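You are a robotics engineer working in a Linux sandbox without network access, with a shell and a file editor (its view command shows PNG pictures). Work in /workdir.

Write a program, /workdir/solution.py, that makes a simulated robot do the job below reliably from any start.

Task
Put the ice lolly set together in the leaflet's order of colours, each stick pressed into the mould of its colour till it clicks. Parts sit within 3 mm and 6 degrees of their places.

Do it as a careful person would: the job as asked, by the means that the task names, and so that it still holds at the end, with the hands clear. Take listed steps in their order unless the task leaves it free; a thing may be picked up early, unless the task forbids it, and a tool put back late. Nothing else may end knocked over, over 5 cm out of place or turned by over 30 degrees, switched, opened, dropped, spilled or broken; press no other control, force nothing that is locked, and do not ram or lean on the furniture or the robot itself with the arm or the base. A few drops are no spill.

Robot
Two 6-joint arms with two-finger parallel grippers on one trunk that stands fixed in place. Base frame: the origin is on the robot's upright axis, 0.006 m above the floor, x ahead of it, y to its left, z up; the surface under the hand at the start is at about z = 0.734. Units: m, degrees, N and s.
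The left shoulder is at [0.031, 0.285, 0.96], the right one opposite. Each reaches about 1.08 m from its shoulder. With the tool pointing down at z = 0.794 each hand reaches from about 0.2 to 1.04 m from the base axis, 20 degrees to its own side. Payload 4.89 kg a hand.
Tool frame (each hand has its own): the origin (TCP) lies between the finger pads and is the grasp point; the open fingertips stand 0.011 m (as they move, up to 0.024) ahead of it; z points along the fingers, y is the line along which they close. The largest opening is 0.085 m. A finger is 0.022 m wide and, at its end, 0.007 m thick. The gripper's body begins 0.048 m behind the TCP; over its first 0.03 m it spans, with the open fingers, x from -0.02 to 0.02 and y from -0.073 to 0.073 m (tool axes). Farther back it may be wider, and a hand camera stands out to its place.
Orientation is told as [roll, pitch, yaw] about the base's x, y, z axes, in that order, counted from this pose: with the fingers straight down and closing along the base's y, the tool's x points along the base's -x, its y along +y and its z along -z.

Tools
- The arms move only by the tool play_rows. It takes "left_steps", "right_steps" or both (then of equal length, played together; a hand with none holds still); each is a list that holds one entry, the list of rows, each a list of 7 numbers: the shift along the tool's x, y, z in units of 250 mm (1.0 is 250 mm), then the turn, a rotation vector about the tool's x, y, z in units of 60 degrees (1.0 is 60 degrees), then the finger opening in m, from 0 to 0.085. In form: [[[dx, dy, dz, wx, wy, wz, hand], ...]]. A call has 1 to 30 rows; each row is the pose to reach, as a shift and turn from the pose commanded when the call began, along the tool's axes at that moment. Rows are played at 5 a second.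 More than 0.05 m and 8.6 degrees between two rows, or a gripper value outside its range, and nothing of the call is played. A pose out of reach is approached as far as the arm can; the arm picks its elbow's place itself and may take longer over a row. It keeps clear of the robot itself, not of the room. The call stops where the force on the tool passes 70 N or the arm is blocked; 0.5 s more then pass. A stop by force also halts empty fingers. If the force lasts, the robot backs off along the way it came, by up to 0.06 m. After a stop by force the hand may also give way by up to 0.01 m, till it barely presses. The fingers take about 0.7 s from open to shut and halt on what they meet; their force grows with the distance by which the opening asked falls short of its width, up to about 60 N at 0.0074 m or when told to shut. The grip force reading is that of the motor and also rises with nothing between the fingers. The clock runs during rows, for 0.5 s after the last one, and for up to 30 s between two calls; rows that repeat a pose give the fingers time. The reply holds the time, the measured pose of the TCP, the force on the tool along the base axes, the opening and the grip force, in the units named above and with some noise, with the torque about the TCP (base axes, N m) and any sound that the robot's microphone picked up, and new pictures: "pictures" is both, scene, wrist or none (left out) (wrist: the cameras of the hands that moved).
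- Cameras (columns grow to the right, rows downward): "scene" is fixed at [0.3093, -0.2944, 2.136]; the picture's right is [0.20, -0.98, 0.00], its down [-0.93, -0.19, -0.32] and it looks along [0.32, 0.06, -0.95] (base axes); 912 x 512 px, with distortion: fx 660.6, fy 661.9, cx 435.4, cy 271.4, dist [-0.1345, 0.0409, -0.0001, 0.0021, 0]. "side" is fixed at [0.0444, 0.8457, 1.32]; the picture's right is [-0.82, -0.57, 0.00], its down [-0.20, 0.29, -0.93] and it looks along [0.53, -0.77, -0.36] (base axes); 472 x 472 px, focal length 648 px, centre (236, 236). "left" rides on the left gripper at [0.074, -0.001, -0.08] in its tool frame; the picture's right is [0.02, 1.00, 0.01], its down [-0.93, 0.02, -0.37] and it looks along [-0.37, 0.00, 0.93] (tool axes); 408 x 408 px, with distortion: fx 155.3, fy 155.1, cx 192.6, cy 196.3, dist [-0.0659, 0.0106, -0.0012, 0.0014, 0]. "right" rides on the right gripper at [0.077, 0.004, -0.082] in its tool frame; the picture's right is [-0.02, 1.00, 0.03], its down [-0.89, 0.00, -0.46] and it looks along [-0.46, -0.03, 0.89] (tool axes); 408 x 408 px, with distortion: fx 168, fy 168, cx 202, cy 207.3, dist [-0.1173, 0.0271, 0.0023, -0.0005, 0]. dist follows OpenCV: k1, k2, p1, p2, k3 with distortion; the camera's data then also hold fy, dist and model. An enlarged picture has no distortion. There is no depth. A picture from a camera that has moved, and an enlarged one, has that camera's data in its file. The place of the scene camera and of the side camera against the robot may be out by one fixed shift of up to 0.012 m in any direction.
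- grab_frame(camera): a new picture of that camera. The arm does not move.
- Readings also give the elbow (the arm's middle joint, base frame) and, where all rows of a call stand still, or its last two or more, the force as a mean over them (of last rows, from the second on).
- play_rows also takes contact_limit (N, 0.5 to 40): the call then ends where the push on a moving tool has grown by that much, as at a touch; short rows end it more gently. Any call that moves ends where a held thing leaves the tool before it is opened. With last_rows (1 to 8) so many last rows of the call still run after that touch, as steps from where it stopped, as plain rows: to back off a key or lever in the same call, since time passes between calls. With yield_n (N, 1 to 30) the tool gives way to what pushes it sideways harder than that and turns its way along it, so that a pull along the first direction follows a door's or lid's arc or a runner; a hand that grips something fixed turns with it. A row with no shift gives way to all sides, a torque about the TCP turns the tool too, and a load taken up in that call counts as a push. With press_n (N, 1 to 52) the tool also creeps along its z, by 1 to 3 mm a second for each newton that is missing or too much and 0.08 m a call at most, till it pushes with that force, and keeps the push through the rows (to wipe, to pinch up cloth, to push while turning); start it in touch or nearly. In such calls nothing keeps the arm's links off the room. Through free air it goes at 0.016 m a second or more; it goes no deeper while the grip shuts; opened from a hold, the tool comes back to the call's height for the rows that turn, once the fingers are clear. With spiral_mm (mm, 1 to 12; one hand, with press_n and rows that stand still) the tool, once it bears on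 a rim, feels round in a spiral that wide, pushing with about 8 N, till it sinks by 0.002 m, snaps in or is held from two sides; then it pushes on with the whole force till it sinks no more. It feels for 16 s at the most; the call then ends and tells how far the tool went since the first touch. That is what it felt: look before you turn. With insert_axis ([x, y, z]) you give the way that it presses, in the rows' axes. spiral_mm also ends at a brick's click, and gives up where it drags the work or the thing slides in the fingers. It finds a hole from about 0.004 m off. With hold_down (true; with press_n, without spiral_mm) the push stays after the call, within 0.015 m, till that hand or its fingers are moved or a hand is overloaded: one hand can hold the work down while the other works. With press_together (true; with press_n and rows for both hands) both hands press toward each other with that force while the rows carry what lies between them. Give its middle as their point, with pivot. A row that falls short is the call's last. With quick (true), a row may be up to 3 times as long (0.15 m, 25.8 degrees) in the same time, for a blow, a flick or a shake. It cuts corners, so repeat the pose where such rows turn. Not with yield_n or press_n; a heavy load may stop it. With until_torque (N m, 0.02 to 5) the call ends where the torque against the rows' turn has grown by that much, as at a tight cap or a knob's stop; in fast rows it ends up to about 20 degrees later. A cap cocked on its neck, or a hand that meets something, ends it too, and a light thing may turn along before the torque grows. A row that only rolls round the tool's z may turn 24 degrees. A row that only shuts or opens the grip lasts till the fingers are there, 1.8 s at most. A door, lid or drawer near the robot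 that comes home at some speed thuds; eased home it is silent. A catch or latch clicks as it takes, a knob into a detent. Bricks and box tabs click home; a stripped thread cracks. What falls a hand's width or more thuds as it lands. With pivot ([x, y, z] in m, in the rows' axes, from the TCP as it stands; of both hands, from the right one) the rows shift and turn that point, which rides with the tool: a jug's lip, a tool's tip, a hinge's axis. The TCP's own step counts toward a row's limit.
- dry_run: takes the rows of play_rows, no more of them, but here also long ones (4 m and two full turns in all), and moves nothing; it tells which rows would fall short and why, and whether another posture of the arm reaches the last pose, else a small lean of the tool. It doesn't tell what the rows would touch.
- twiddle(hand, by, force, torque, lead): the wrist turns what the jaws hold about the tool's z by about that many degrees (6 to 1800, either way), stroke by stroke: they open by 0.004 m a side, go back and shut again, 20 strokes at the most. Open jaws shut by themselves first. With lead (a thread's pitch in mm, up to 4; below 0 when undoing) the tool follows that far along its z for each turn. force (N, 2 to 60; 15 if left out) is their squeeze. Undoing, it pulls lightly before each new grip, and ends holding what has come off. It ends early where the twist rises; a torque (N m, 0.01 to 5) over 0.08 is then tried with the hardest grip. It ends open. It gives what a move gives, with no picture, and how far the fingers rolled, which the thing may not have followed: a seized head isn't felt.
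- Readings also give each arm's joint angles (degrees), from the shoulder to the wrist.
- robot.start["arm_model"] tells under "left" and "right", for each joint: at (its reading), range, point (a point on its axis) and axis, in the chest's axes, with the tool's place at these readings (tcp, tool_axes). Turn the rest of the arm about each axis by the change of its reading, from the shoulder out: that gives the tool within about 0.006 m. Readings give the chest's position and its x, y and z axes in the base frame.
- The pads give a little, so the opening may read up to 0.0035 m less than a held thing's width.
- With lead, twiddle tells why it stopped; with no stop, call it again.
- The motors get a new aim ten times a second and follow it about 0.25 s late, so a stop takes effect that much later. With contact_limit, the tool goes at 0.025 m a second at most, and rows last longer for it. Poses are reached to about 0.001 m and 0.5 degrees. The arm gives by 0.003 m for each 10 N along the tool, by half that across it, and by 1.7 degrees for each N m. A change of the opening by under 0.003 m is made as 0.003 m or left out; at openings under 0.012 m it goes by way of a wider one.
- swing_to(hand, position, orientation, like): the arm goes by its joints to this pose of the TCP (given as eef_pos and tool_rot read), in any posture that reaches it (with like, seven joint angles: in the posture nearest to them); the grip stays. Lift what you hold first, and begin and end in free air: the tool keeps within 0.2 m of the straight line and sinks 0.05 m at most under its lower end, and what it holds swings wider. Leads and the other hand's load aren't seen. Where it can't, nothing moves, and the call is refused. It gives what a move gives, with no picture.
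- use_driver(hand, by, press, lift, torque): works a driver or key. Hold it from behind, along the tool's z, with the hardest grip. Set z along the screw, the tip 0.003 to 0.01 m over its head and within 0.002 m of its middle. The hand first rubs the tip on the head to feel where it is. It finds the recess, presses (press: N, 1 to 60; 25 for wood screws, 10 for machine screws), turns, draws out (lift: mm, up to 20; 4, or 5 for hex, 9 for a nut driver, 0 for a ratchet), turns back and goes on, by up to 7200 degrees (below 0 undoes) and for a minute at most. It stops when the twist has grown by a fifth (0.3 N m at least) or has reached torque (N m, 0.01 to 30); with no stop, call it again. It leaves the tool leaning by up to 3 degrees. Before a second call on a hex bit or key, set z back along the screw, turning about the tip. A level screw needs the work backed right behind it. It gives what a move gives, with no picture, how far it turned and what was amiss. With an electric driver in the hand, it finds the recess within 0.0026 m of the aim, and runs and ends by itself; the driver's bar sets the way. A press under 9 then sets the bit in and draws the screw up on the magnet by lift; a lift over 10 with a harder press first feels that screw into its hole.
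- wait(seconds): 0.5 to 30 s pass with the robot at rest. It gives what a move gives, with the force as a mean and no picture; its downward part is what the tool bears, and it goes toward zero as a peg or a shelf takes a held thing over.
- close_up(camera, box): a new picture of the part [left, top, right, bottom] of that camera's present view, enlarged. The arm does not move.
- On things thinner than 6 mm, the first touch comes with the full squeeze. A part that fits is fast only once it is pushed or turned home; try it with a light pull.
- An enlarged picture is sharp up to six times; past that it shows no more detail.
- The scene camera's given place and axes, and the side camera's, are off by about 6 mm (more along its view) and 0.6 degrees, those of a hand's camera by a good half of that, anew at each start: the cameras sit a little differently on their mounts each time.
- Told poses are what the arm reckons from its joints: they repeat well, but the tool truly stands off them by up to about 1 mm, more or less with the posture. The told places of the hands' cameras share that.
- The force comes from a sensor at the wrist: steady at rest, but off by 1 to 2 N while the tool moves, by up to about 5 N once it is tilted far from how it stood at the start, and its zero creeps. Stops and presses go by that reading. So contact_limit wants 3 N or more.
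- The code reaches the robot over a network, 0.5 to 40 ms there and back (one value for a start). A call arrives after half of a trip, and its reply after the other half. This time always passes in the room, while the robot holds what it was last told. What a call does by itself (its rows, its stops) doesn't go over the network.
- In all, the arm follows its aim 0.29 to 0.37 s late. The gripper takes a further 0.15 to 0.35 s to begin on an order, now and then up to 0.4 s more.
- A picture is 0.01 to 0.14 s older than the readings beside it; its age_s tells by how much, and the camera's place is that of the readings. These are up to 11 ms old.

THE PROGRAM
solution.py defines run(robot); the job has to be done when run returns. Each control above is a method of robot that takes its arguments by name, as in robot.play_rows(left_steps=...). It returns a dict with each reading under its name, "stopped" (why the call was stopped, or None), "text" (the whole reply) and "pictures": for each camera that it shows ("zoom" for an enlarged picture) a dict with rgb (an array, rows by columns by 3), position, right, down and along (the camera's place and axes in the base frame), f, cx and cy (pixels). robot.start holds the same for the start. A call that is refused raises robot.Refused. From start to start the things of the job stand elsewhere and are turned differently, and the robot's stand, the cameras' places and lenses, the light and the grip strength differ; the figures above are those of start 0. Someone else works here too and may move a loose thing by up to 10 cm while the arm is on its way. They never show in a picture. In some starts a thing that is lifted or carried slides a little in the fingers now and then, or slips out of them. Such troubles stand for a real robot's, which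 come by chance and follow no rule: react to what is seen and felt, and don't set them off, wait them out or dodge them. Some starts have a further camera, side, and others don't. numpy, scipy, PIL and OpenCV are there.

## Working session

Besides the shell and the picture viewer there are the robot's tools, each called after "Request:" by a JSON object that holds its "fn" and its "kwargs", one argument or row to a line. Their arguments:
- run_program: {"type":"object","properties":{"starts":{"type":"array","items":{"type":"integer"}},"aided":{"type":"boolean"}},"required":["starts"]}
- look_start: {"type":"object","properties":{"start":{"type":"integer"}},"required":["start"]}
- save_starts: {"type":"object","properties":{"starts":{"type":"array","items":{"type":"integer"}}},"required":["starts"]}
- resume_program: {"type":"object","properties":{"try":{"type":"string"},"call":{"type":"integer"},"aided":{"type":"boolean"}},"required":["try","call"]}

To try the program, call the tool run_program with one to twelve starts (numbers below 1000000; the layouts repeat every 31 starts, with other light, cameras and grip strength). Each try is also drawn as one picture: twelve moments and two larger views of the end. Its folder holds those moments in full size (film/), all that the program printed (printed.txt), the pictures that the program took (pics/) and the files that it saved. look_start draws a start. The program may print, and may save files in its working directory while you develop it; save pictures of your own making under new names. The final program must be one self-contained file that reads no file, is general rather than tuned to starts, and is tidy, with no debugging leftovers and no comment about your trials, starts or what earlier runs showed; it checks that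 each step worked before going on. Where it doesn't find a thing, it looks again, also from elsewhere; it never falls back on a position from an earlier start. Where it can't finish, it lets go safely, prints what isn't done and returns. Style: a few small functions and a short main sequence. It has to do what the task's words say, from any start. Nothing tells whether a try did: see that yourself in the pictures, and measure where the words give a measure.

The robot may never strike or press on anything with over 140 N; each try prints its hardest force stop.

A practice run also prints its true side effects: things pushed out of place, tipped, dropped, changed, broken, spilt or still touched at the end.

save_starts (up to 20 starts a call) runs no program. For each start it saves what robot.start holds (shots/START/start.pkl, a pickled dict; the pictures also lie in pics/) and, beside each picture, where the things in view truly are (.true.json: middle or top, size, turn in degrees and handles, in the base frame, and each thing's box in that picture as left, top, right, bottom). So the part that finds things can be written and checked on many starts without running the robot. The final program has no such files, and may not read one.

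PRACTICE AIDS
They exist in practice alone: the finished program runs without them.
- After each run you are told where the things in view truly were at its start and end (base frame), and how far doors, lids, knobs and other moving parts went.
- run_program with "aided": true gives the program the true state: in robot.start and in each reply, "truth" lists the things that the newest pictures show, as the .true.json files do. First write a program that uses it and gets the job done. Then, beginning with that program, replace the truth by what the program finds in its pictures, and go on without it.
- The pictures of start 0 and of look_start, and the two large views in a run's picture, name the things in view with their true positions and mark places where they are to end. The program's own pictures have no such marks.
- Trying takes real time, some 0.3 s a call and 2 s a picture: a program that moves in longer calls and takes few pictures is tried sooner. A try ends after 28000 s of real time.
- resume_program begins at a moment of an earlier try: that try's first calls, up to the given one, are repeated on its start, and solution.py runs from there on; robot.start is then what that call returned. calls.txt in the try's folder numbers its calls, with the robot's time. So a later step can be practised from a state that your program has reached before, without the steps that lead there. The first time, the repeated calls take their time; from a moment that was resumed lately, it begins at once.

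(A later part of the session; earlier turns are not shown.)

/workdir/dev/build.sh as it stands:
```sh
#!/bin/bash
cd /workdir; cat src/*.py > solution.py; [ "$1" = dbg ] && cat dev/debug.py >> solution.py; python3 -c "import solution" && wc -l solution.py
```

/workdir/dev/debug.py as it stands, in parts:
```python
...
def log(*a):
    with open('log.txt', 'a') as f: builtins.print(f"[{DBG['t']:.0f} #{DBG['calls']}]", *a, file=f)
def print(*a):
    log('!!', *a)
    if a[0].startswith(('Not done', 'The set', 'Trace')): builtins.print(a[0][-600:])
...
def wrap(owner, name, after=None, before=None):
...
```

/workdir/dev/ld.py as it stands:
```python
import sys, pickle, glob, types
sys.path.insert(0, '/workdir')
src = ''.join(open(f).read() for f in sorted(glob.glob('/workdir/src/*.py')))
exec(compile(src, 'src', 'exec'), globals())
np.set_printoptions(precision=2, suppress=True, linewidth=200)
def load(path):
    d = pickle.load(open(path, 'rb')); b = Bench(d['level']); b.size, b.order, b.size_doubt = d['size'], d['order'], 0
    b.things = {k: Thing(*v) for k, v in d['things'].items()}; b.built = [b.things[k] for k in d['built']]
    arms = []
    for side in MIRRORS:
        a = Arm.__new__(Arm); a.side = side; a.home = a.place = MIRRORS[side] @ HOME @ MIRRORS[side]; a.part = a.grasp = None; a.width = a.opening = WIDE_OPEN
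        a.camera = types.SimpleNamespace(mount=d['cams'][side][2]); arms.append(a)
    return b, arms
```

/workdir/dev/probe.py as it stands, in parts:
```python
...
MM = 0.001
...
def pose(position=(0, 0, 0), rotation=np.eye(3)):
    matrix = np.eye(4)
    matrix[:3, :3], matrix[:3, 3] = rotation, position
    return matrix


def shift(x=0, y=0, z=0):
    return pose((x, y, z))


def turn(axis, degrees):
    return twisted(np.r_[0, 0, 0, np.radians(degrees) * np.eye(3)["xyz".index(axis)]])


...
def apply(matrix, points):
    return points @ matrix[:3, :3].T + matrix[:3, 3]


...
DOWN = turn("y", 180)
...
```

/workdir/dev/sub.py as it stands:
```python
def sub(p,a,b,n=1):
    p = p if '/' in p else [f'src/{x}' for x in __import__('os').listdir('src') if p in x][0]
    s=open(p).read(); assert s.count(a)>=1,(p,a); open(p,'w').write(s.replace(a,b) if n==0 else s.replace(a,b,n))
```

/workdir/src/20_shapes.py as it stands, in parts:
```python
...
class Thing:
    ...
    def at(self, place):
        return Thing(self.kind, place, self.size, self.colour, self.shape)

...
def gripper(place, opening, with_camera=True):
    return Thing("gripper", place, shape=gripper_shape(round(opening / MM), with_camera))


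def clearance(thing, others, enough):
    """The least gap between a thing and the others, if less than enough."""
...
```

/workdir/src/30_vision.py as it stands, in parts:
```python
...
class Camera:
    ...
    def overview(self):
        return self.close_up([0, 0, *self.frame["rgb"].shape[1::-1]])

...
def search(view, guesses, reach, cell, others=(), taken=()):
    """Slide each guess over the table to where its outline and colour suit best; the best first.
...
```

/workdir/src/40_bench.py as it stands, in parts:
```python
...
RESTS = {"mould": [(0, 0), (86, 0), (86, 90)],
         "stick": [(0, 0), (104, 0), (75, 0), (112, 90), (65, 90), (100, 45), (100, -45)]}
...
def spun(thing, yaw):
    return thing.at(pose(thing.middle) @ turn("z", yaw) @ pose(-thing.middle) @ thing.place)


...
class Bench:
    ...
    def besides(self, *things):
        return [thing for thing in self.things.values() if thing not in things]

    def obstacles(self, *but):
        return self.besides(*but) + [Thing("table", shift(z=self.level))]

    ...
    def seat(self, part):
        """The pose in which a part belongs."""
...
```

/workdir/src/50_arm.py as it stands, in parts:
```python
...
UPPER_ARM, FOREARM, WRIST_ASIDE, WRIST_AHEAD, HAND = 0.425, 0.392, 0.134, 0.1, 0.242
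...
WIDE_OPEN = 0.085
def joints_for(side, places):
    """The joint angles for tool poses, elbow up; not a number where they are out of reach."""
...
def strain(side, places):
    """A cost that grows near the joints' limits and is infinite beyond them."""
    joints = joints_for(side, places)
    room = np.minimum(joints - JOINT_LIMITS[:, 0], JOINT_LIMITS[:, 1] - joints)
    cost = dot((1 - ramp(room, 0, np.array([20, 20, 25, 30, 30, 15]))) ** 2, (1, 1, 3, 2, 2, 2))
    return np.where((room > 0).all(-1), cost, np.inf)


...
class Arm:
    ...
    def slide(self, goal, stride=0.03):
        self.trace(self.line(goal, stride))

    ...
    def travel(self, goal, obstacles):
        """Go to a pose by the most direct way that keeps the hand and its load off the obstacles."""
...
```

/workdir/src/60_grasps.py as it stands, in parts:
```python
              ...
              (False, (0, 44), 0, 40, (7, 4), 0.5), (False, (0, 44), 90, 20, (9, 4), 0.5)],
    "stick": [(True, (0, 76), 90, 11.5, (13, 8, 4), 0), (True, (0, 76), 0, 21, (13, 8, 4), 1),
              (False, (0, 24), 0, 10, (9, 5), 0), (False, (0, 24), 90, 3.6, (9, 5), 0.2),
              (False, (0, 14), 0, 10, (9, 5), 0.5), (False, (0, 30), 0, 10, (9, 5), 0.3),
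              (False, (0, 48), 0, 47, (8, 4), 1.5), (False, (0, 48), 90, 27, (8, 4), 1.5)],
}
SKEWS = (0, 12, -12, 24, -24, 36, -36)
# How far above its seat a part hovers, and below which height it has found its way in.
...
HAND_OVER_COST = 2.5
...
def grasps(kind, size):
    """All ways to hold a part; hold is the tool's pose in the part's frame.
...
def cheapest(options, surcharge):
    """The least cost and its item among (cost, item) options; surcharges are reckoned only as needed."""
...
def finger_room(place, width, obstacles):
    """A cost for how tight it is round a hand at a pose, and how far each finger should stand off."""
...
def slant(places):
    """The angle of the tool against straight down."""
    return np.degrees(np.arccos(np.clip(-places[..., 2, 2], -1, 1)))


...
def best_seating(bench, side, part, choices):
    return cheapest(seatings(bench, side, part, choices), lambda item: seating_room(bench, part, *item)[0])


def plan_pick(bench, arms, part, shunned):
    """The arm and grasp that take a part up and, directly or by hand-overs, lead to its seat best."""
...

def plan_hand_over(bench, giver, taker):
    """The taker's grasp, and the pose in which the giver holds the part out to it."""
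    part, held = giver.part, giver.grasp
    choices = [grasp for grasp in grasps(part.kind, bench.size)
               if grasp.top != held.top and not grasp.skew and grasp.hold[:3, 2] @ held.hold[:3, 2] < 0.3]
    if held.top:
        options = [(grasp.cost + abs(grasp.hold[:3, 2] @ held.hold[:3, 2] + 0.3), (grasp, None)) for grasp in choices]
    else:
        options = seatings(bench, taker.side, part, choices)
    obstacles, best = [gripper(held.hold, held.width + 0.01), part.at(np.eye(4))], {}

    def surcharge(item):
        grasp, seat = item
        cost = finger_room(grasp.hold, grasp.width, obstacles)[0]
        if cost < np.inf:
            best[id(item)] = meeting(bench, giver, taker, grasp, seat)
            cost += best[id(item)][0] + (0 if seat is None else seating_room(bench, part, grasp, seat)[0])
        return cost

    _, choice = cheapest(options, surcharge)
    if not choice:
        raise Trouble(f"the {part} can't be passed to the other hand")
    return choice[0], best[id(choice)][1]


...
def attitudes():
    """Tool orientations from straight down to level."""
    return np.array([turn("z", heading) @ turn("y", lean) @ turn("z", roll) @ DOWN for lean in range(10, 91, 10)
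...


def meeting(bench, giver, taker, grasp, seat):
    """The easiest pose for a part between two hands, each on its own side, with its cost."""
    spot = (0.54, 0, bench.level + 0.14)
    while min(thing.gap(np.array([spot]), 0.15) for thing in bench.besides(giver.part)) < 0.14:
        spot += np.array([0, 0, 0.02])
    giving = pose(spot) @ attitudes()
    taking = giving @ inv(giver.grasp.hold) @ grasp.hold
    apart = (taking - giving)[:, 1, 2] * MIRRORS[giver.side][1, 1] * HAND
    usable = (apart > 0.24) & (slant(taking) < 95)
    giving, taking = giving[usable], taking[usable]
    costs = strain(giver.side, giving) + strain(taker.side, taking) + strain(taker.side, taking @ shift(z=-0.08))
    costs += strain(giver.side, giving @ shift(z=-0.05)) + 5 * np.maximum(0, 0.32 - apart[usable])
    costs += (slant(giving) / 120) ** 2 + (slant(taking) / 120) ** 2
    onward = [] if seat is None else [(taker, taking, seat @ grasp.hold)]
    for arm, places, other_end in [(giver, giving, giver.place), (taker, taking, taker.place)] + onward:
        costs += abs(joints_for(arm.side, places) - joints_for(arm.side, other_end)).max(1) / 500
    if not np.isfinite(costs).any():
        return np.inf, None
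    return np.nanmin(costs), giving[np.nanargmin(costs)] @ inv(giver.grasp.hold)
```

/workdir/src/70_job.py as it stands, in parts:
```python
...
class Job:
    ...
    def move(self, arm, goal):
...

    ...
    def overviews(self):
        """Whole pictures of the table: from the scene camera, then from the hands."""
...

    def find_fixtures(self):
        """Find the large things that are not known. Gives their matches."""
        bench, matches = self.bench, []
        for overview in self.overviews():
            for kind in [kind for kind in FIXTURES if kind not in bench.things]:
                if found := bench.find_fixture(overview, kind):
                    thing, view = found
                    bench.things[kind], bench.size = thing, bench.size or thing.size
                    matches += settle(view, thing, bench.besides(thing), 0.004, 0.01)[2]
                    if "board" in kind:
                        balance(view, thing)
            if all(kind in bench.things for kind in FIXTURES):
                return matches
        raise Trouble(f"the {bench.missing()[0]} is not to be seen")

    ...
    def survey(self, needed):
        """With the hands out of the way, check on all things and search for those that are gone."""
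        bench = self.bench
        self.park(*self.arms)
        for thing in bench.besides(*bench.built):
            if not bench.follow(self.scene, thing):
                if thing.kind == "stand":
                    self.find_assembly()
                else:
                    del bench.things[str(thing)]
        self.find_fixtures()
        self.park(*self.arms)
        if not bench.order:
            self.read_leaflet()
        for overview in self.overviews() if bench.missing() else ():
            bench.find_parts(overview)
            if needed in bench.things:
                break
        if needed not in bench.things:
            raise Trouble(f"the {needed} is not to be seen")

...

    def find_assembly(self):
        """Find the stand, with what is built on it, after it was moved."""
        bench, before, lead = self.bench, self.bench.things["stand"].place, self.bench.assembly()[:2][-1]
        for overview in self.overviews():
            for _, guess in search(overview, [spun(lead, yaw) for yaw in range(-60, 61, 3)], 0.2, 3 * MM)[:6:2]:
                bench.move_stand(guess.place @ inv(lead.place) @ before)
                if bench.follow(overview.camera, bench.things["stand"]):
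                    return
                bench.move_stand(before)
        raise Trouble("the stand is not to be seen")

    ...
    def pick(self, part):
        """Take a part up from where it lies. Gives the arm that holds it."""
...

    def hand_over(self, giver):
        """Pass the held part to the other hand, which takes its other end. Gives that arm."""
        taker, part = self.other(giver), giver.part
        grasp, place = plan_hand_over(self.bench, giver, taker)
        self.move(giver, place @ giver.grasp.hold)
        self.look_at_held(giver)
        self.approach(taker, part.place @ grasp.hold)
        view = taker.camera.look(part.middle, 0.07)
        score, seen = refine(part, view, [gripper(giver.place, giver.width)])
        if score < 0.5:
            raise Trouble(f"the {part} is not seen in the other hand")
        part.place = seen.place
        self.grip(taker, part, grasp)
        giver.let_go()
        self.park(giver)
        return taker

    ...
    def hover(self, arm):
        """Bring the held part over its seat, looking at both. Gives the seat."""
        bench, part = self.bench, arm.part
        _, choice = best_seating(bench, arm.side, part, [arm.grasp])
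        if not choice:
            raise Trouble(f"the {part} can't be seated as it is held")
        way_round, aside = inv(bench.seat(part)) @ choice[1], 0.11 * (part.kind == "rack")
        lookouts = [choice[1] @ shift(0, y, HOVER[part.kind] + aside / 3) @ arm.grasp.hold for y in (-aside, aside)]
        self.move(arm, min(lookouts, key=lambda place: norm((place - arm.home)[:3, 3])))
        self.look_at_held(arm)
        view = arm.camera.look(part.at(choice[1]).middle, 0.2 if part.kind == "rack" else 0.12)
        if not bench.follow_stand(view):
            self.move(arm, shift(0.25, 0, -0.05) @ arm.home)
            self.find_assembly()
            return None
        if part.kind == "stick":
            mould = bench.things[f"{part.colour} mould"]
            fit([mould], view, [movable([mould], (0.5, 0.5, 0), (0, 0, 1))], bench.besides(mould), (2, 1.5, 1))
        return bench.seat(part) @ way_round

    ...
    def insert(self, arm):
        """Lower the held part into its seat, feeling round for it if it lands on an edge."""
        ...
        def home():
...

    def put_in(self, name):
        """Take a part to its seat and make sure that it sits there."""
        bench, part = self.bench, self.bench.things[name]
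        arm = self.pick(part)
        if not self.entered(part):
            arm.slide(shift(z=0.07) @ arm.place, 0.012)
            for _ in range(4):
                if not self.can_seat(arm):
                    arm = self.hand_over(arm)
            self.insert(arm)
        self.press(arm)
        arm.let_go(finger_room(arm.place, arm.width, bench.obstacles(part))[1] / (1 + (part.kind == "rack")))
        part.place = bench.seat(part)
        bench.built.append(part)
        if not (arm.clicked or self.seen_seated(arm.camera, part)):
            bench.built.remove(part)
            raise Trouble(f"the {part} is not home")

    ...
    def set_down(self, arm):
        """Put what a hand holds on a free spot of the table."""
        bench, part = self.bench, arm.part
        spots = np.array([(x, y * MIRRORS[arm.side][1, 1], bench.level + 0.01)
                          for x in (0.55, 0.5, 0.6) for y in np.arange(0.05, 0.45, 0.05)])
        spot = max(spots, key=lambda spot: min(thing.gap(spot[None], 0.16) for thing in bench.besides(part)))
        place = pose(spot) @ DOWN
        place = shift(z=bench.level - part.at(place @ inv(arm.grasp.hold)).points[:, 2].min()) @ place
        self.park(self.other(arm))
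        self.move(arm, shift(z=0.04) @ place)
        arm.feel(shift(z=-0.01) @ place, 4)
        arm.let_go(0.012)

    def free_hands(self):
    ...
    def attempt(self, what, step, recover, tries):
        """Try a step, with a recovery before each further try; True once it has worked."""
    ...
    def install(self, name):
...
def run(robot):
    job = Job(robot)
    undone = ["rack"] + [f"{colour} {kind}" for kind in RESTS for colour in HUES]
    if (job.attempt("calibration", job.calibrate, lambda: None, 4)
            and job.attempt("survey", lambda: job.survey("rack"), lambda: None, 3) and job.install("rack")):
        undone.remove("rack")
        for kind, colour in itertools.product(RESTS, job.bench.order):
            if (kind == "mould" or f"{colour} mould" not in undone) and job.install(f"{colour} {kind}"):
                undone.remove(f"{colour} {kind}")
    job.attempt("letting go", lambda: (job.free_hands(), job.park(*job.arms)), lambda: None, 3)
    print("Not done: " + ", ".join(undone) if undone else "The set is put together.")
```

View /workdir/runs/019_start45/film.png

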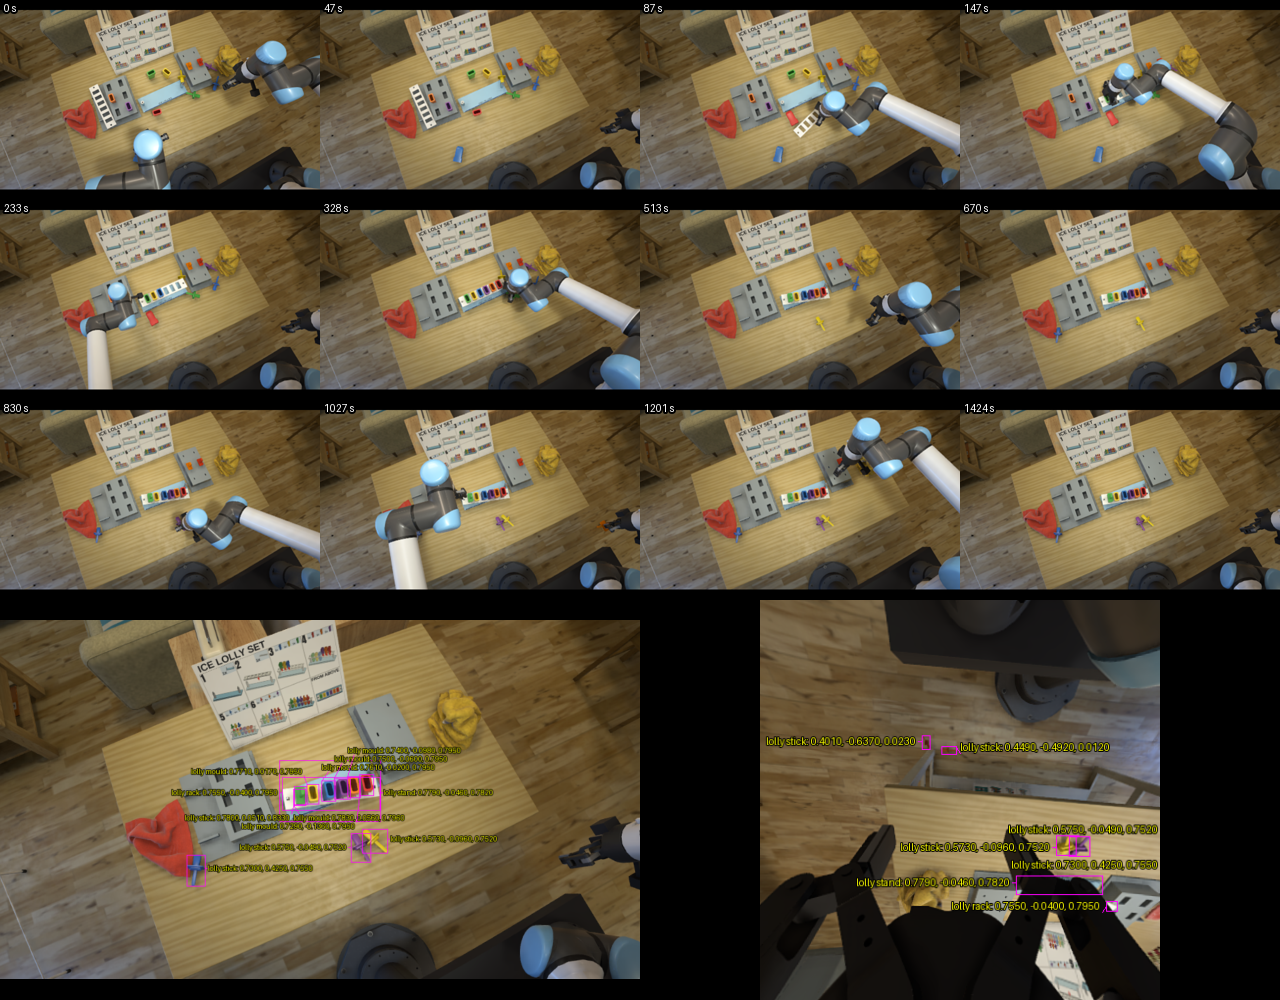

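```bash
cd /workdir && cat > /tmp/t.py <<'EOF'
import sys; sys.path.insert(0,'/workdir/dev')
from ld import *
b,arms=load('runs/019_start45/bench0083.pkl')
for n in ['rack']+[c+' mould' for c in b.order]+['green stick']:
    t=b.things[n]; t.place=b.seat(t); b.built.append(t)
p=b.things['yellow stick']; a,g=plan_pick(b,arms,p,[]); print(a.side,g[:4],slant(g.hold),p.middle,p.place[:3,2])
a.place=shift(z=.07)@p.place@g.hold; a.part,a.grasp=p,g; a.width=.0103;a.opening=.002; p.place=a.place@inv(g.hold)
g2,place=plan_hand_over(b,a,arms[0]); print(g2[:4],slant(place@g.hold))
obs=b.obstacles(p)
def tr(pl):
    for q in [a.place]+pl: print(q[:3,3],round(slant(q)),joints_for('right',q).round(),[round(1000*clearance(t,obs,.05)) for t in (gripper(q,.0103),p.at(q@inv(g.hold)))])
a.trace=tr
a.travel(place@g.hold,obs)
EOF
OMP_NUM_THREADS=1 python3 /tmp/t.py; sed -n 242,256p runs/019_start45/calls.txt; dev/sh 019 45 3 0.7 55 56 57
```

```text
right (False, 0, np.float64(0.010477881417581936), 1.4) 70.0 [ 0.84 -0.2   0.75] [-0.9   0.39  0.2 ]
(True, 0, np.float64(0.022003550976922064), 1.0) 40.000000000000014
[ 0.86 -0.2   0.84] 11 [   9.   53.   58.  116.  100. -150.] [22, 4]
[ 0.86 -0.2   0.87] 11 [   9.   52.   56.  112.  100. -150.] [27, 24]
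[ 0.86 -0.2   0.9 ] 11 [   9.   50.   54.  109.  100. -150.] [50, 43]
[ 0.86 -0.2   0.94] 11 [   9.   49.   52.  105.  100. -150.] [50, 50]
[ 0.84 -0.18  0.93] 8 [   9.   46.   57.  108.   96. -143.] [50, 50]
[ 0.82 -0.16  0.93] 6 [  10.   44.   62.  111.   92. -137.] [50, 50]
[ 0.8  -0.14  0.93] 7 [  10.   41.   67.  115.   88. -130.] [50, 46]
[ 0.78 -0.12  0.93] 9 [  11.   39.   72.  118.   84. -124.] [50, 45]
[ 0.75 -0.1   0.92] 13 [  11.   36.   77.  121.   80. -117.] [49, 46]
[ 0.73 -0.08  0.92] 17 [  12.   34.   82.  124.   76. -111.] [50, 43]
[ 0.7  -0.07  0.92] 20 [  12.   31.   87.  127.   72. -104.] [50, 50]
[ 0.67 -0.05  0.93] 24 [ 13.  29.  92. 131.  68. -97.] [50, 50]
[ 0.64 -0.04  0.93] 28 [ 13.  27.  97. 134.  64. -91.] [50, 50]
[ 0.61 -0.02  0.93] 32 [ 14.  24. 102. 137.  60. -84.] [50, 50]
[ 0.57 -0.01  0.93] 36 [ 14.  22. 107. 140.  56. -78.] [50, 50]
[0.54 0.   0.94] 40 [ 15.  19. 112. 143.  52. -71.] [50, 50]
[0.54 0.   0.91] 40 [ 15.  22. 114. 148.  52. -71.] [50, 50]
[0.54 0.   0.88] 40 [ 15.  26. 115. 153.  52. -71.] [50, 50]
242 374.0 s play_rows
243 379.3 s play_rows
244 380.2 s play_rows
245 385.2 s play_rows
246 386.0 s play_rows
247 386.0 s close_up
248 388.4 s play_rows
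249 389.7 s play_rows
250 392.1 s play_rows
251 393.3 s play_rows
252 395.4 s play_rows
253 399.9 s play_rows
254 399.9 s close_up
255 403.5 s play_rows
256 403.5 s close_up
```

View /workdir/v/a.jpg

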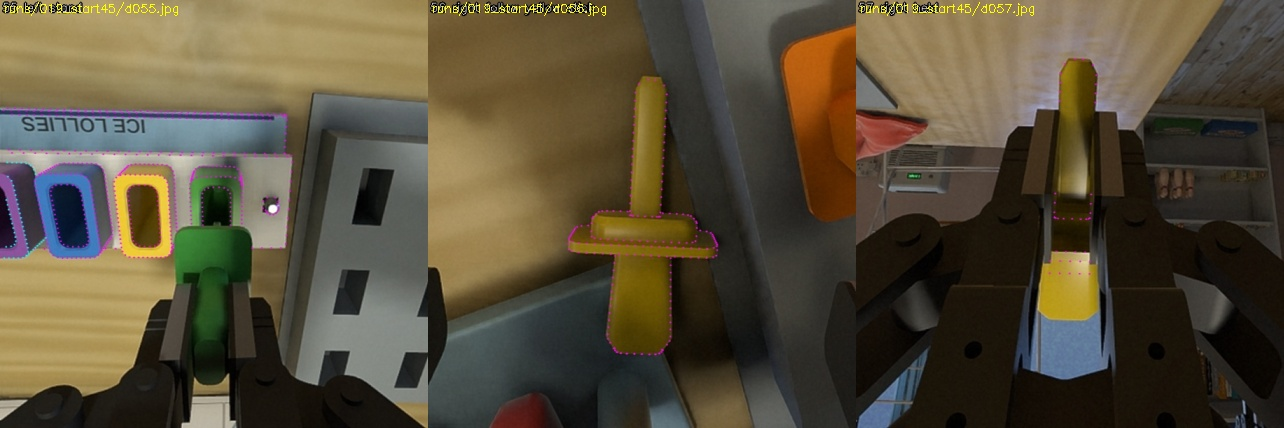

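```bash
cd /workdir && python3 dev/why.py 019 11 "purple stick" | cut -c1-220; cat > /tmp/t.py <<'EOF'
import sys,re; sys.path.insert(0,'/workdir/dev')
from ld import *
for f in sorted(glob.glob('runs/01[5-9]_start*/log.txt')):
    L=open(f).read().split('\n')
    for i,l in enumerate(L):
        if 'slipped out' in l:
            n=int(re.search(r'#(\d+)',l)[1]); name=re.search(r'!! (.*?):',l)[1]
            bs=[x for x in sorted(glob.glob(f[:-7]+'bench*')) if int(x[-8:-4])>n]
            try: t=load(bs[0])[0].things[name]; w=(t.middle*1000).round(),int(bs[0][-8:-4])
            except Exception as e: w=None
            print(f[5:-8],name,L[i-1][:120],w)
EOF
python3 /tmp/t.py; dev/lg 019 28 280 300; dev/lg 019 6 195 212
```

```text
purple stick at [ 0.98 -0.12  0.75] axis [-0.29  0.93 -0.24] x [ 0.07 -0.23 -0.97] {'leaflet': 24.5, 'stick board': 3.8, 'table': 2.2}
   1.4 top 22 z 72 lean 110 slant 13 strain 2.2 {'purple stick': 1.4, 'table': 2.4}
   1.4 top 22 z 75 lean 100 slant 12 strain 2.2 {'purple stick': 1.4, 'table': 2.5}
   1.4 top 22 z 79 lean 90 slant 18 strain 3.5 {'purple stick': 1.4, 'table': 1.7}
   1.4 top 22 z 79 lean 90 slant 18 strain 3.5 {'purple stick': 1.4, 'table': 1.7}
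   1.4 top 22 z 75 lean 100 slant 12 strain 2.2 {'purple stick': 1.4, 'table': 2.5}
   1.4 top 22 z 72 lean 110 slant 13 strain 2.2 {'purple stick': 1.4, 'table': 2.4}
  reachable 798
018_start4 yellow stick [299 #178]   . right {} [647.4 -55.7 814.5] F [ 0.6 -0.1 -0.6] g 0.0017 r5 held thing left the too  (array([637., -65., 749.]), 193)
019_start45 rack [73 #61]   . left {} [670.1 -31.6 897.7] F [ 0.8 -0.1  0. ] g 0.0032 r13 held thing left the to  (array([628., -30., 754.]), 83)
019_start45 blue stick [632 #470]   . left {} [ 750.   148.  1069.7] F [ 0.7 -0.3  0.7] g 0.0851  thud None
019_start45 orange stick [1043 #880]   . right {} [ 741.1 -215.5 1050.6] F [-0.5 -0.9 -0.1] g 0.0849  thud, thud None
019_start45 red stick [1250 #1091]   . right {} [ 741.2 -217.  1050.2] F [-0.8 -0.6 -0.3] g 0.0851  thud, thud None
019_start9 rack [69 #57]   . left {} [852.7 426.7 834.2] F [-0.3  0.  -0.7] g 0.0456 r7 held thing left the too  (array([852., 427., 754.]), 84)
019_start9 green stick [339 #217]   . right {} [881.7 -98.4 849.5] F [-0.2  0.3 -0.9] g 0.0 r7 held thing left the too  (array([ 896., -109.,  758.]), 231)
019_start9 green stick [392 #253]   . left {} [642.5  95.2 954.6] F [-0.3 -0.4 -0.7] g 0.0025 r8 held thing left the too thud None
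[490 #281] plan red stick right top w12 skew 0 lean 0 cost 0.0 slant 0 room [0. 6.] 0.1s
[492 #283] follow right red stick False 0.41 moved [0. 0. 0.] err [102.9 42.3 36.5] tilt 0/104 d60
[492 #283] !! red stick: the red stick is not where it was
[501 #287] stand True 0.75 moved [0.2 -0.4 -0.5] d61
[501 #292] found [('red stick', 0.88, 0.3)]
[501 #292] surveyed, missing [] level 0.7399 size 1.0491
[506 #294] follow right red stick True 0.85 moved [-0.2 -0.6 -1.3] err [-0.1 -1.1 0.1] tilt 104/104 d62
[506 #294] plan red stick right low w10 skew 0 lean 110 cost 0.0 slant 6 room [0. 6.] 0.2s
[510 #296] follow right red stick True 0.79 moved [0.8 0.5 -0.4] err [0.6 -0.6 -0.3] tilt 104/104 d63
[510 #296] plan red stick right low w10 skew 0 lean 100 cost 0.0 slant 4 room [0. 6.] 0.2s
[518 #300] gripped 10.4/10.5
[292 #195] follow left green stick True 0.84 moved [-0.4 0.2 1.5] err [-0.3 -0.2 -0.2] tilt 104/104 d48
[292 #195] plan green stick right low w10 skew 0 lean 100 cost 0.0 slant 6 room [0. 6.] 0.1s
[304 #199] follow right green stick False 0.24 moved [0. 0. 0.] err [86.7 -1.2 5.8] tilt 104/101 d49
[304 #199] !! green stick: the green stick is not where it was
[311 #203] stand True 0.69 moved [0.3 -0.4 0.3] d50
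[311 #212] found [('green stick', 0.8, 0.1), ('yellow stick', 0.87, 0.2)]
[311 #212] surveyed, missing [] level 0.7476 size 1.0388
```

```bash
cd /workdir && cat > solution.py <<'EOF'
def run(robot):
    for k in range(4):
        for cam in ("scene","left"):
            r=robot.grab_frame(camera=cam)
            print(r.get("time"),cam,[(t["centre"],t["tilt"]) for t in r.get("truth",[]) if "stick" in t["name"] and t["centre"][1]>-0.03])
        r=robot.wait(seconds=0.5); print(r.get("heard"))
EOF
```

```text
(no output)
```

Request:
{"fn": "resume_program", "kwargs": {
  "try": "019_start9",
  "call": 253,
  "aided": true
}}

```text
start 9: the program ran to its end; ended at 396 s after 12 calls; force stops 0; side effects: lolly green stick on the floor; picture: runs/020_start9/film.png
truly, at the start (base frame, m): lolly stand middle [0.752, 0.061, 0.773], turned -78.0 degrees; lolly rack middle [0.852, 0.427, 0.753], turned 2.0 degrees; lolly mould middle [0.87, 0.108, 0.771], turned -96.0 degrees; lolly mould middle [0.909, 0.038, 0.771], turned 134.0 degrees; lolly mould middle [0.709, 0.308, 0.771], turned 8.0 degrees; lolly mould middle [0.652, 0.359, 0.751], turned 90.0 degrees; lolly mould middle [0.861, 0.338, 0.777], turned -91.0 degrees; lolly mould middle [0.956, 0.142, 0.771], turned -3.0 degrees; lolly stick middle [0.866, -0.088, 0.755], turned -123.0 degrees; lolly stick middle [0.708, -0.131, 0.75], turned 56.0 degrees; lolly stick middle [0.888, -0.055, 0.745], turned 119.0 degrees; lolly stick middle [1.057, -0.187, 0.745], turned 22.0 degrees; lolly stick middle [0.85, -0.165, 0.78], turned 97.0 degrees; lolly stick middle [0.854, -0.234, 0.78], turned 90.0 degrees; mould board middle [0.856, 0.343, 0.752], turned -88.0 degrees; stick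 board middle [0.847, -0.2, 0.752], turned -87.0 degrees
truly, at the end (base frame, m): lolly stand middle [0.752, 0.061, 0.773], turned -78.0 degrees; lolly rack middle [0.752, 0.062, 0.804], turned -78.0 degrees; lolly mould middle [0.733, 0.152, 0.788], turned 102.0 degrees; lolly mould middle [0.74, 0.116, 0.788], turned -78.0 degrees; lolly mould middle [0.748, 0.08, 0.788], turned -78.0 degrees; lolly mould middle [0.756, 0.044, 0.788], turned 102.0 degrees; lolly mould middle [0.763, 0.008, 0.788], turned 102.0 degrees; lolly mould middle [0.771, -0.028, 0.788], turned -78.0 degrees; lolly stick middle [-0.138, 0.783, 0.005], turned -60.0 degrees; lolly stick middle [0.708, -0.131, 0.75], turned 56.0 degrees; lolly stick middle [0.888, -0.055, 0.745], turned 119.0 degrees; lolly stick middle [1.057, -0.187, 0.745], turned 22.0 degrees; lolly stick middle [0.85, -0.165, 0.78], turned 97.0 degrees; lolly stick middle [0.854, -0.234, 0.78], turned 90.0 degrees; mould board middle [0.856, 0.343, 0.752], turned -88.0 degrees; stick board middle [0.847, -0.2, 0.752], turned -87.0 degrees
None scene [([0.355, 0.25, 0.523], 130)]
None left [([0.322, 0.27, 0.376], 172)]
thud, thud
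None scene [([-0.138, 0.767, 0.012], 98)]
None left [([-0.14, 0.775, 0.006], 91)]
None
None scene [([-0.138, 0.783, 0.005], 104)]
None left [([-0.138, 0.783, 0.005], 104)]
None
None scene [([-0.138, 0.783, 0.005], 104)]
None left [([-0.138, 0.783, 0.005], 104)]
None
```

```bash
cd /workdir && cat > /tmp/t.py <<'EOF'
import sys; sys.path.insert(0,'/workdir/dev')
from ld import *
b,arms=load(sorted(glob.glob('runs/019_start11/bench*'))[-1]); p=b.things['purple stick']
ch=grasps('stick',b.size)
print([best_seating(b,a.side,p,ch)[0] for a in arms], b.things['leaflet'].place[:3], b.things['leaflet'].size)
rows=[]
for g in ch:
    pl=p.place@g.hold
    if slant(pl)<65 and min(sum(strain(a.side,q) for q in (pl,pl@shift(z=-.07),shift(z=.07)@pl)) for a in arms)<np.inf:
        cl={str(t):round(1000*float(c),1) for t in b.obstacles() if (c:=min(clearance(gripper(pl@shift(z=-k),g.width+.003),[t],.004) for k in (0,.015,.035)))<.003}
        rows.append((min(cl.values(),default=3),g[:4],round(slant(g.hold)),round(slant(pl)),cl))
for r in sorted(rows,key=lambda r:-r[0])[:8]: print(*r)
EOF
OMP_NUM_THREADS=1 python3 /tmp/t.py; dev/lg 019 11 300 316
```

```text
[np.float64(0.0), np.float64(0.18091055102718323)] [[ 0.02  0.51 -0.86  1.02]
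 [-1.    0.01 -0.02  0.05]
 [-0.    0.86  0.51  0.73]] 0.9988953771738877
1.4 (True, -12, np.float64(0.021717992466043362), 6.1000000000000005) 110 13 {'purple stick': 1.4, 'table': 2.4}
1.4 (True, -12, np.float64(0.021717992466043362), 6.1000000000000005) 100 12 {'purple stick': 1.4, 'table': 2.5}
1.4 (True, -12, np.float64(0.021717992466043362), 6.1000000000000005) 90 18 {'purple stick': 1.4, 'table': 1.7}
1.4 (True, -12, np.float64(0.021717992466043362), 6.1000000000000005) 90 18 {'purple stick': 1.4, 'table': 1.7}
1.4 (True, -12, np.float64(0.021717992466043362), 6.1000000000000005) 100 12 {'purple stick': 1.4, 'table': 2.5}
1.4 (True, -12, np.float64(0.021717992466043362), 6.1000000000000005) 110 13 {'purple stick': 1.4, 'table': 2.4}
1.0 (True, 0, np.float64(0.021717992466043362), 1.9) 50 54 {'purple stick': 1.6, 'table': 1.0}
0.4 (False, -12, np.float64(0.048606935519239905), 6.1000000000000005) 90 18 {'stick board': 1.4, 'purple stick': 0.4}
[523 #301] follow left purple stick True 0.77 moved [1.6 1.4 -2.4] err [-0.3 2.7 0.1] tilt 103/104 d67
[523 #301] !! purple stick: no hand can get at the purple stick
[531 #306] stand True 0.66 moved [0. 0.6 -0.2] d68
[531 #310] found [('purple stick', 0.85, 0.1)]
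[531 #310] surveyed, missing [] level 0.7316 size 1.0342
[540 #313] follow right purple stick True 0.86 moved [0.9 -0.2 -1.8] err [-1. 1. 0.9] tilt 104/104 d69
[540 #313] plan purple stick right top w22 skew -12 lean 100 cost 6.1 slant 12 room [2.9 1.5] 1.0s
[544 #315] follow right purple stick True 0.85 moved [0.1 0.1 -0.8] err [-0.9 1.2 0.1] tilt 104/104 d70
[544 #315] !! purple stick: no hand can get at the purple stick
```

```bash
cd /workdir && dev/sh 019 11 3 0.7 67 69 70
```

```text
(no output)
```

View /workdir/v/a.jpg

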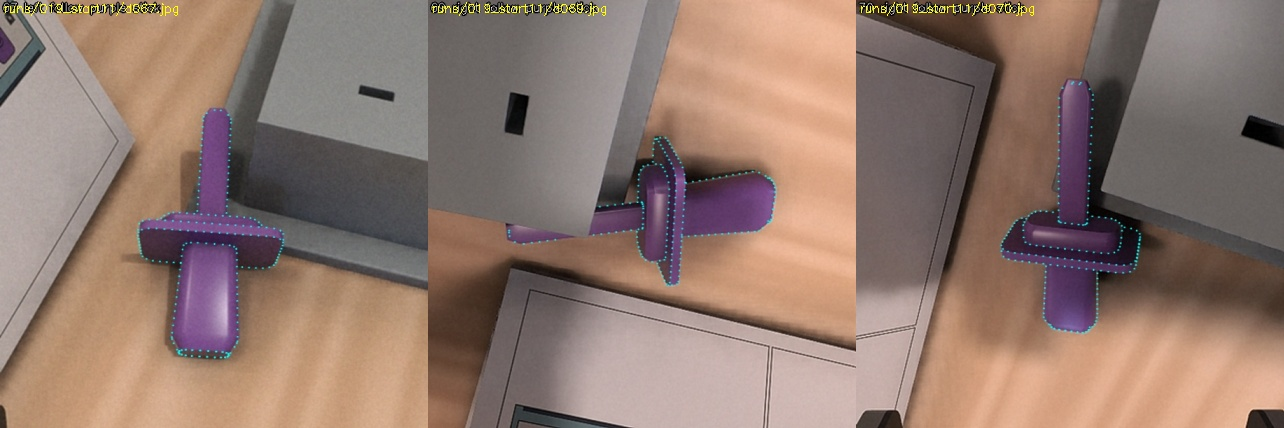

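```bash
cd /workdir && cat > /tmp/e4.py <<'EOF'
import sys; sys.path.insert(0,'dev')
from sub import sub
sub('60_','''    "stick": [(True, (0, 76), 90, 11.5, (13, 8, 4), 0), (True, (0, 76), 0, 21, (13, 8, 4), 1),
              (False, (0, 24), 0, 10, (9, 5), 0), (False, (0, 24), 90, 3.6, (9, 5), 0.2),
              (False, (0, 14), 0, 10, (9, 5), 0.5), (False, (0, 30), 0, 10, (9, 5), 0.3),
              (False, (0, 48), 0, 47, (8, 4), 1.5), (False, (0, 48), 90, 27, (8, 4), 1.5)],
''','''    "stick": [(True, (0, 76), 90, 11.5, (13, 8, 4), 0), (True, (0, 76), 0, 21, (13, 8, 4), 1),
              (True, (0, 70), 0, 20.5, (4, 2, 0), 3), (False, (0, 24), 90, 3.6, (9, 5), 0.2),
              (False, (0, 24), 0, 10, (9, 5), 0), (False, (0, 30), 0, 10, (9, 5, 3), 0.3),
              (False, (0, 14), 0, 10, (9, 5, 3), 0.5), (False, (0, 3), 0, 10, (9, 4), 2),
              (False, (0, 48), 0, 47, (8, 4, -2), 1.5), (False, (0, 48), 90, 27, (8, 0, -8), 1.5)],
''')
sub('60_','''def plan_hand_over(bench, giver, taker):
''','''def plan_lift(bench, arm):
    """The shift that takes a gripped part out from under what overhangs it, before it is lifted."""
    def gaps(step):
        moved = arm.part.at(pose(step) @ arm.part.place), gripper(pose(step) @ arm.place, arm.width)
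        return np.array([min(clearance(thing, [other], 6 * MM) for thing in moved)
                         for other in bench.obstacles(arm.part)])

    def scraping(aside):
        steps = [aside / 3, aside * 2 / 3] + [aside + (0, 0, z) for z in np.arange(0, 0.11, 0.008)]
        return np.maximum(0, before - np.min([gaps(step) for step in steps], 0)).sum() / MM

    before, options = gaps(np.zeros(3)), [(0, np.zeros(3))]
    if before.min() > -5 * MM:
        options += [(1 + 50 * reach, apply(turn("z", heading), np.array([reach, 0, 2 * MM])))
                    for reach in (0.01, 0.02, 0.035, 0.05) for heading in range(0, 360, 30)]
    return cheapest(options, scraping)[1]


def plan_hand_over(bench, giver, taker):
''')
sub('60_','''    spot = (0.54, 0, bench.level + 0.14)
    while min(thing.gap(np.array([spot]), 0.15) for thing in bench.besides(giver.part)) < 0.14:
        spot += np.array([0, 0, 0.02])
    giving = pose(spot) @ attitudes()
''','''    giving = pose(meeting_spot(bench, giver.part)) @ attitudes()
''')
sub('60_','''    usable = (apart > 0.24) & (slant(taking) < 95)
''','''    wrists = np.minimum(*((places @ shift(z=-HAND))[:, 2, 3] for places in (giving, taking)))
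    usable = (apart > 0.24) & (wrists > bench.level + 0.18)
''')
sub('60_','''    if not np.isfinite(costs).any():
        return np.inf, None
    return np.nanmin(costs), giving[np.nanargmin(costs)] @ inv(giver.grasp.hold)
''','''
    def crowding(k):
        hands = gripper(giving[k], giver.width), gripper(taking[k], grasp.width), gripper(taking[k] @ back, WIDE_OPEN)
        gap = min(clearance(hand, bench.obstacles(giver.part), 0.03) for hand in hands)
        return 30 * (0.03 - gap) if gap > 0.017 else np.inf

    cost, k = cheapest([(costs[k], k) for k in np.argsort(costs)[:20] if costs[k] < np.inf], crowding)
    return cost, None if k is None else giving[k] @ inv(giver.grasp.hold)
''')
sub('60_','''    costs = strain(giver.side, giving) + strain(taker.side, taking) + strain(taker.side, taking @ shift(z=-0.08))
''','''    back = shift(z=-0.07)
    costs = strain(giver.side, giving) + strain(taker.side, taking) + strain(taker.side, taking @ back)
''')
sub('60_','''def meeting(bench, giver, taker, grasp, seat):
''','''def meeting_spot(bench, part):
    """A free point between the arms, as low and as far from the table's edge as may be."""
    def crowding(spot):
        return 100 * (0.11 - min(thing.gap(spot[None], 0.11) for thing in bench.besides(part)))
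    spots = itertools.product((0.54, 0.57, 0.6), (0, -0.06, 0.06, -0.12, 0.12), np.arange(0.11, 0.3, 0.02))
    return cheapest([(z - x + abs(y) / 3, np.array([x, y, bench.level + z])) for x, y, z in spots], crowding)[1]


def meeting(bench, giver, taker, grasp, seat):
''')
# ---- job
sub('70_','''            arm.slide(shift(z=0.07) @ arm.place, 0.012)
            for _ in range(4):
''','''            self.lift(arm)
            for _ in range(4):
''')
sub('70_','''    def hand_over(self, giver):
''','''    def lift(self, arm):
        aside = plan_lift(self.bench, arm)
        if aside.any():
            arm.slide(pose(aside) @ arm.place, 0.008)
        arm.slide(shift(z=0.07) @ arm.place, 0.012)

    def hand_over(self, giver):
''')
sub('70_','''        bench, part = self.bench, self.bench.things[name]
        arm = self.pick(part)
''','''        bench, part = self.bench, self.bench.things[name]
        self.clear_seat(part)
        arm = self.pick(part)
''')
sub('70_','''    def put_in(self, name):
''','''    def clear_seat(self, part):
        """Move away the loose parts that lie where this one belongs."""
        bench = self.bench
        for other in bench.besides(part, *bench.built):
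            if other.kind in RESTS and clearance(part.at(bench.seat(part)), [other], MM) < 0:
                arm = self.pick(other)
                self.lift(arm)
                self.set_down(arm)

    def put_in(self, name):
''')
sub('70_','''                    self.find_assembly()
                else:''','''                    self.find_assembly(self.overviews())
                else:''')
sub('70_','''    def find_assembly(self):''','''    def find_assembly(self, overviews):''')
sub('70_','''        for overview in self.overviews():
            for _, guess in search(overview, [spun(lead''','''        for overview in overviews:
            for _, guess in search(overview, [spun(lead''')
sub('70_','''            self.move(arm, shift(0.25, 0, -0.05) @ arm.home)
            self.find_assembly()
''','''            self.move(arm, pose((0.58, arm.home[1, 3], bench.level + 0.14)) @ DOWN)
            self.find_assembly([self.scene.overview()])
''')
sub('70_','''for x in (0.55, 0.5, 0.6) for y in np.arange(0.05, 0.45, 0.05)])
        spot = max(spots, key=lambda spot: min(thing.gap(spot[None], 0.16) for thing in bench.besides(part)))
''','''for x in (0.6, 0.55, 0.5) for y in np.arange(0.05, 0.45, 0.05)])
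        enough = part.shape.radius + 0.06
        spot = max(spots, key=lambda spot: min(thing.gap(spot[None], enough) for thing in bench.besides(part)))
''')
sub('70_','''            if (kind == "mould" or f"{colour} mould" not in undone) and job.install(f"{colour} {kind}"):
                undone.remove(f"{colour} {kind}")
''','''            if kind == "stick" and f"{colour} mould" in undone:
                continue
            if job.install(f"{colour} {kind}"):
                undone.remove(f"{colour} {kind}")
            elif not job.attempt("survey", lambda: (job.free_hands(), job.survey("stand")), lambda: None, 2):
                break
''')
EOF
python3 /tmp/e4.py; cat >> dev/debug.py <<'EOF'
wrap(None, 'plan_lift', lambda r, s, *a: r.any() and log(' lift aside', r * 1000))
wrap(Job, 'set_down', lambda r, s, *a: log(' set down'))
EOF
cat > dev/t_plan.py <<'EOF'
# dry planning of a whole job on recorded benches
import sys,time; sys.path.insert(0,'/workdir/dev')
from ld import *
def dry(path):
    b,arms=load(path); out=[]; t0=time.time()
    for n in ['rack']+[f'{c} {k}' for k in RESTS for c in b.order]:
        p=b.things.get(n)
        if not p: out.append('MISSING'); continue
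        try:
            for a in arms: a.place=a.home; a.part=None
            a,g=plan_pick(b,arms,p,[]); a.place=p.place@g.hold; a.part,a.grasp,a.width=p,g,g.width
            s=a.side[0]+('' if not g.skew else f'[sk{g.skew}]')+('' if g.cost<1.6 else f'[c{g.cost:.1f}]'); fr=finger_room(a.place,g.width,b.obstacles())[0]
            if fr>2.4: s+=f'[room{fr:.1f}]'
            aside=plan_lift(b,a)
            if aside.any(): s+=f'[aside{norm(aside)*1000:.0f}]'
            a.place=pose(aside+(0,0,.07))@a.place
            for _ in range(4):
                p.place=a.place@inv(a.grasp.hold)
                c=best_seating(b,a.side,p,[a.grasp])[0]
                if p.kind=='rack' or c<best_seating(b,a.side,p,grasps(p.kind,b.size))[0]+2.5*HAND_OVER_COST: break
                t=arms[a is arms[0]]; g,pl=plan_hand_over(b,a,t); q=pl@a.grasp.hold
                s+=f'>({q[0,3]*100:.0f},{q[1,3]*100:.0f},{(q[2,3]-b.level)*100:.0f};{slant(q):.0f},{slant(pl@g.hold):.0f})'
                a.part=None; a.place=a.home; a=t; a.part,a.grasp,a.width,a.place=p,g,g.width,pl@g.hold
            out.append(s+f'{c:.0f}')
        except Trouble as e: out.append('!!'+str(e))
        p.place=b.seat(p); b.built.append(p)
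    print(path.split('/')[1],*out,'%.0fs'%(time.time()-t0),flush=True)
if __name__=='__main__':
    for d in sys.argv[1:]: dry(sorted(glob.glob(d+'/bench*'))[0])
EOF
export OMP_NUM_THREADS=1; (python3 dev/t_plan.py runs/019_start{45,11,9,15,16,6} > /tmp/a.txt 2>&1 &  python3 dev/t_plan.py runs/019_start{1,5,8,10,13,28} > /tmp/b.txt 2>&1; wait); cat /tmp/a.txt /tmp/b.txt
```

```text
019_start45 l1 r1 r0 l>(60,-6,11;50,42)0 l0 l0 r0 r>(60,0,11;60,52)0 r[aside20]>(60,0,11;40,42)0 r>(60,0,11;60,50)0 r>(60,0,11;50,42)0 r0 r0 7s
019_start11 l0 r1 l0 l>(60,12,13;50,42)0 l1 l0 l0 r>(60,12,13;50,50)0 r0 r>(60,12,13;50,50)0 r0 r>(60,12,13;60,50)0 r[sk-12][c6.7]>(60,12,13;50,40)0 6s
019_start9 l0 l0 l1 l0 l>(60,0,11;50,42)0 l0 l1 r>(60,0,11;60,52)0 r>(60,-0,11;60,52)0 l>(60,-0,11;40,42)0 r>(60,0,11;70,62)0 r0 r0 10s
019_start15 l0 l0 r1 l0 l0 l0 l>(60,-0,21;60,51)>(60,-0,21;50,50)1 r>(60,0,21;50,52)0 l>(54,12,13;60,52)0 r>(54,12,13;40,42)1 r>(54,12,13;50,52)0 r0 r0 10s
019_start16 l1 l3 l0 l0 l>(60,-12,13;60,49)>(60,-12,13;60,52)0 l0 l0 r>(60,-12,13;60,52)0 r0 r>(60,-12,13;60,52)0 r0 l>(60,-12,13;60,52)0 r>(60,-12,13;40,42)1 9s
019_start6 l0 l>(60,6,11;50,42)0 l0 l0 l0 l>(60,6,11;60,54)>(60,6,11;60,50)0 l2 r>(60,6,11;50,50)0 MISSING r0 r>(60,6,11;60,50)0 r0 r0 8s
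019_start1 l1 l0 l0 l0 l0 l0 l0 r[aside10]>(60,-0,13;50,50)0 r[aside10]>(60,0,11;60,43)0 r>(60,0,11;60,60)0 r0 r0 r[sk-36][c7.7]>(60,0,11;60,60)0 6s
019_start5 l[aside10]0 l0 l0 l0 r>(60,0,11;60,47)>(60,-0,11;50,52)0 r2 l0 r[sk-12][c4.2]>(60,-0,11;50,50)0 MISSING r[c2.5]>(60,0,11;50,42)0 r>(60,0,11;60,52)0 r0 r0 7s
019_start8 l1 l3 l0 l0 r1 l0 l0 r>(60,6,11;40,52)0 r0 r>(60,6,11;50,42)0 r0 r>(60,6,11;50,50)0 r>(60,6,11;50,50)0 5s
019_start10 l0 l0 l1 l0 l0 l0 l1 r>(57,0,11;70,43)0 r>(57,-0,11;50,40)0 r[sk-12][c4.2]>(57,0,11;60,70)0 r>(57,0,11;50,50)0 r0 r0 7s
019_start13 l1 l0 l0 l>(57,0,11;50,42)0 l0 l0 l0 r>(57,0,11;50,40)0 r>(57,0,11;50,50)0 r>(57,-0,11;60,43)0 r>(57,-0,11;40,42)0 r0 r0 5s
019_start28 l0 l0 l0 l0 l0 l>(60,-0,11;60,70)0 r0 r0 l[aside20]>(60,0,11;60,50)0 r>(60,0,11;50,50)0 r0 r0 r[sk24][c6.3]>(60,0,11;50,44)0 7s
```

```bash
cd /workdir && cat > /tmp/e5.py <<'EOF'
import sys; sys.path.insert(0,'dev')
from sub import sub
sub('60_','(z - x + abs(y) / 3,','(2 * z - x + abs(y) / 3,')
sub('60_','if before.min() > -5 * MM:','if before.min() > -5 * MM and arm.part.kind != "rack":')
sub('70_','bench.level + 0.14)) @ DOWN)','bench.level + 0.2)) @ DOWN)')
EOF
python3 /tmp/e5.py; dev/build.sh dbg; grep -E "found|surveyed" runs/019_start5/log.txt runs/019_start6/log.txt | cut -c1-250
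```

```text
1679 solution.py
runs/019_start5/log.txt:[43 #56] found [('purple mould', 0.8, 0.2), ('blue mould', 0.83, 0.1), ('orange mould', 0.82, 0.1), ('green mould', 0.82, 0.3), ('red mould', 0.81, 0.0), ('yellow mould', 0.83, 0.1)]
runs/019_start5/log.txt:[43 #56] found [('blue stick', 0.9, 0.0), ('green stick', 0.84, 0.0), ('orange stick', 0.84, 0.2), ('purple stick', 0.87, 0.1), ('red stick', 0.89, 0.1), ('blue stick', 0.7, 0.0)]
runs/019_start5/log.txt:[43 #56] surveyed, missing ['yellow stick'] level 0.7492 size 1.0462
runs/019_start5/log.txt:[432 #261] found [('yellow stick', 0.85, 0.0)]
runs/019_start5/log.txt:[432 #261] surveyed, missing [] level 0.7492 size 1.0462
runs/019_start6/log.txt:[42 #54] found [('blue mould', 0.83, 0.0), ('green mould', 0.74, 0.1), ('purple mould', 0.8, 0.2), ('orange mould', 0.81, 0.1), ('yellow mould', 0.85, 0.1), ('red mould', 0.8, 0.2)]
runs/019_start6/log.txt:[42 #54] found [('blue stick', 0.79, 0.1), ('orange stick', 0.89, 0.5), ('green stick', 0.81, 0.2), ('red stick', 0.87, 0.4), ('purple stick', 0.85, 0.1), ('blue stick', 0.71, 0.2)]
runs/019_start6/log.txt:[42 #54] surveyed, missing ['yellow stick'] level 0.7476 size 1.0388
runs/019_start6/log.txt:[311 #212] found [('green stick', 0.8, 0.1), ('yellow stick', 0.87, 0.2)]
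runs/019_start6/log.txt:[311 #212] surveyed, missing [] level 0.7476 size 1.0388
```

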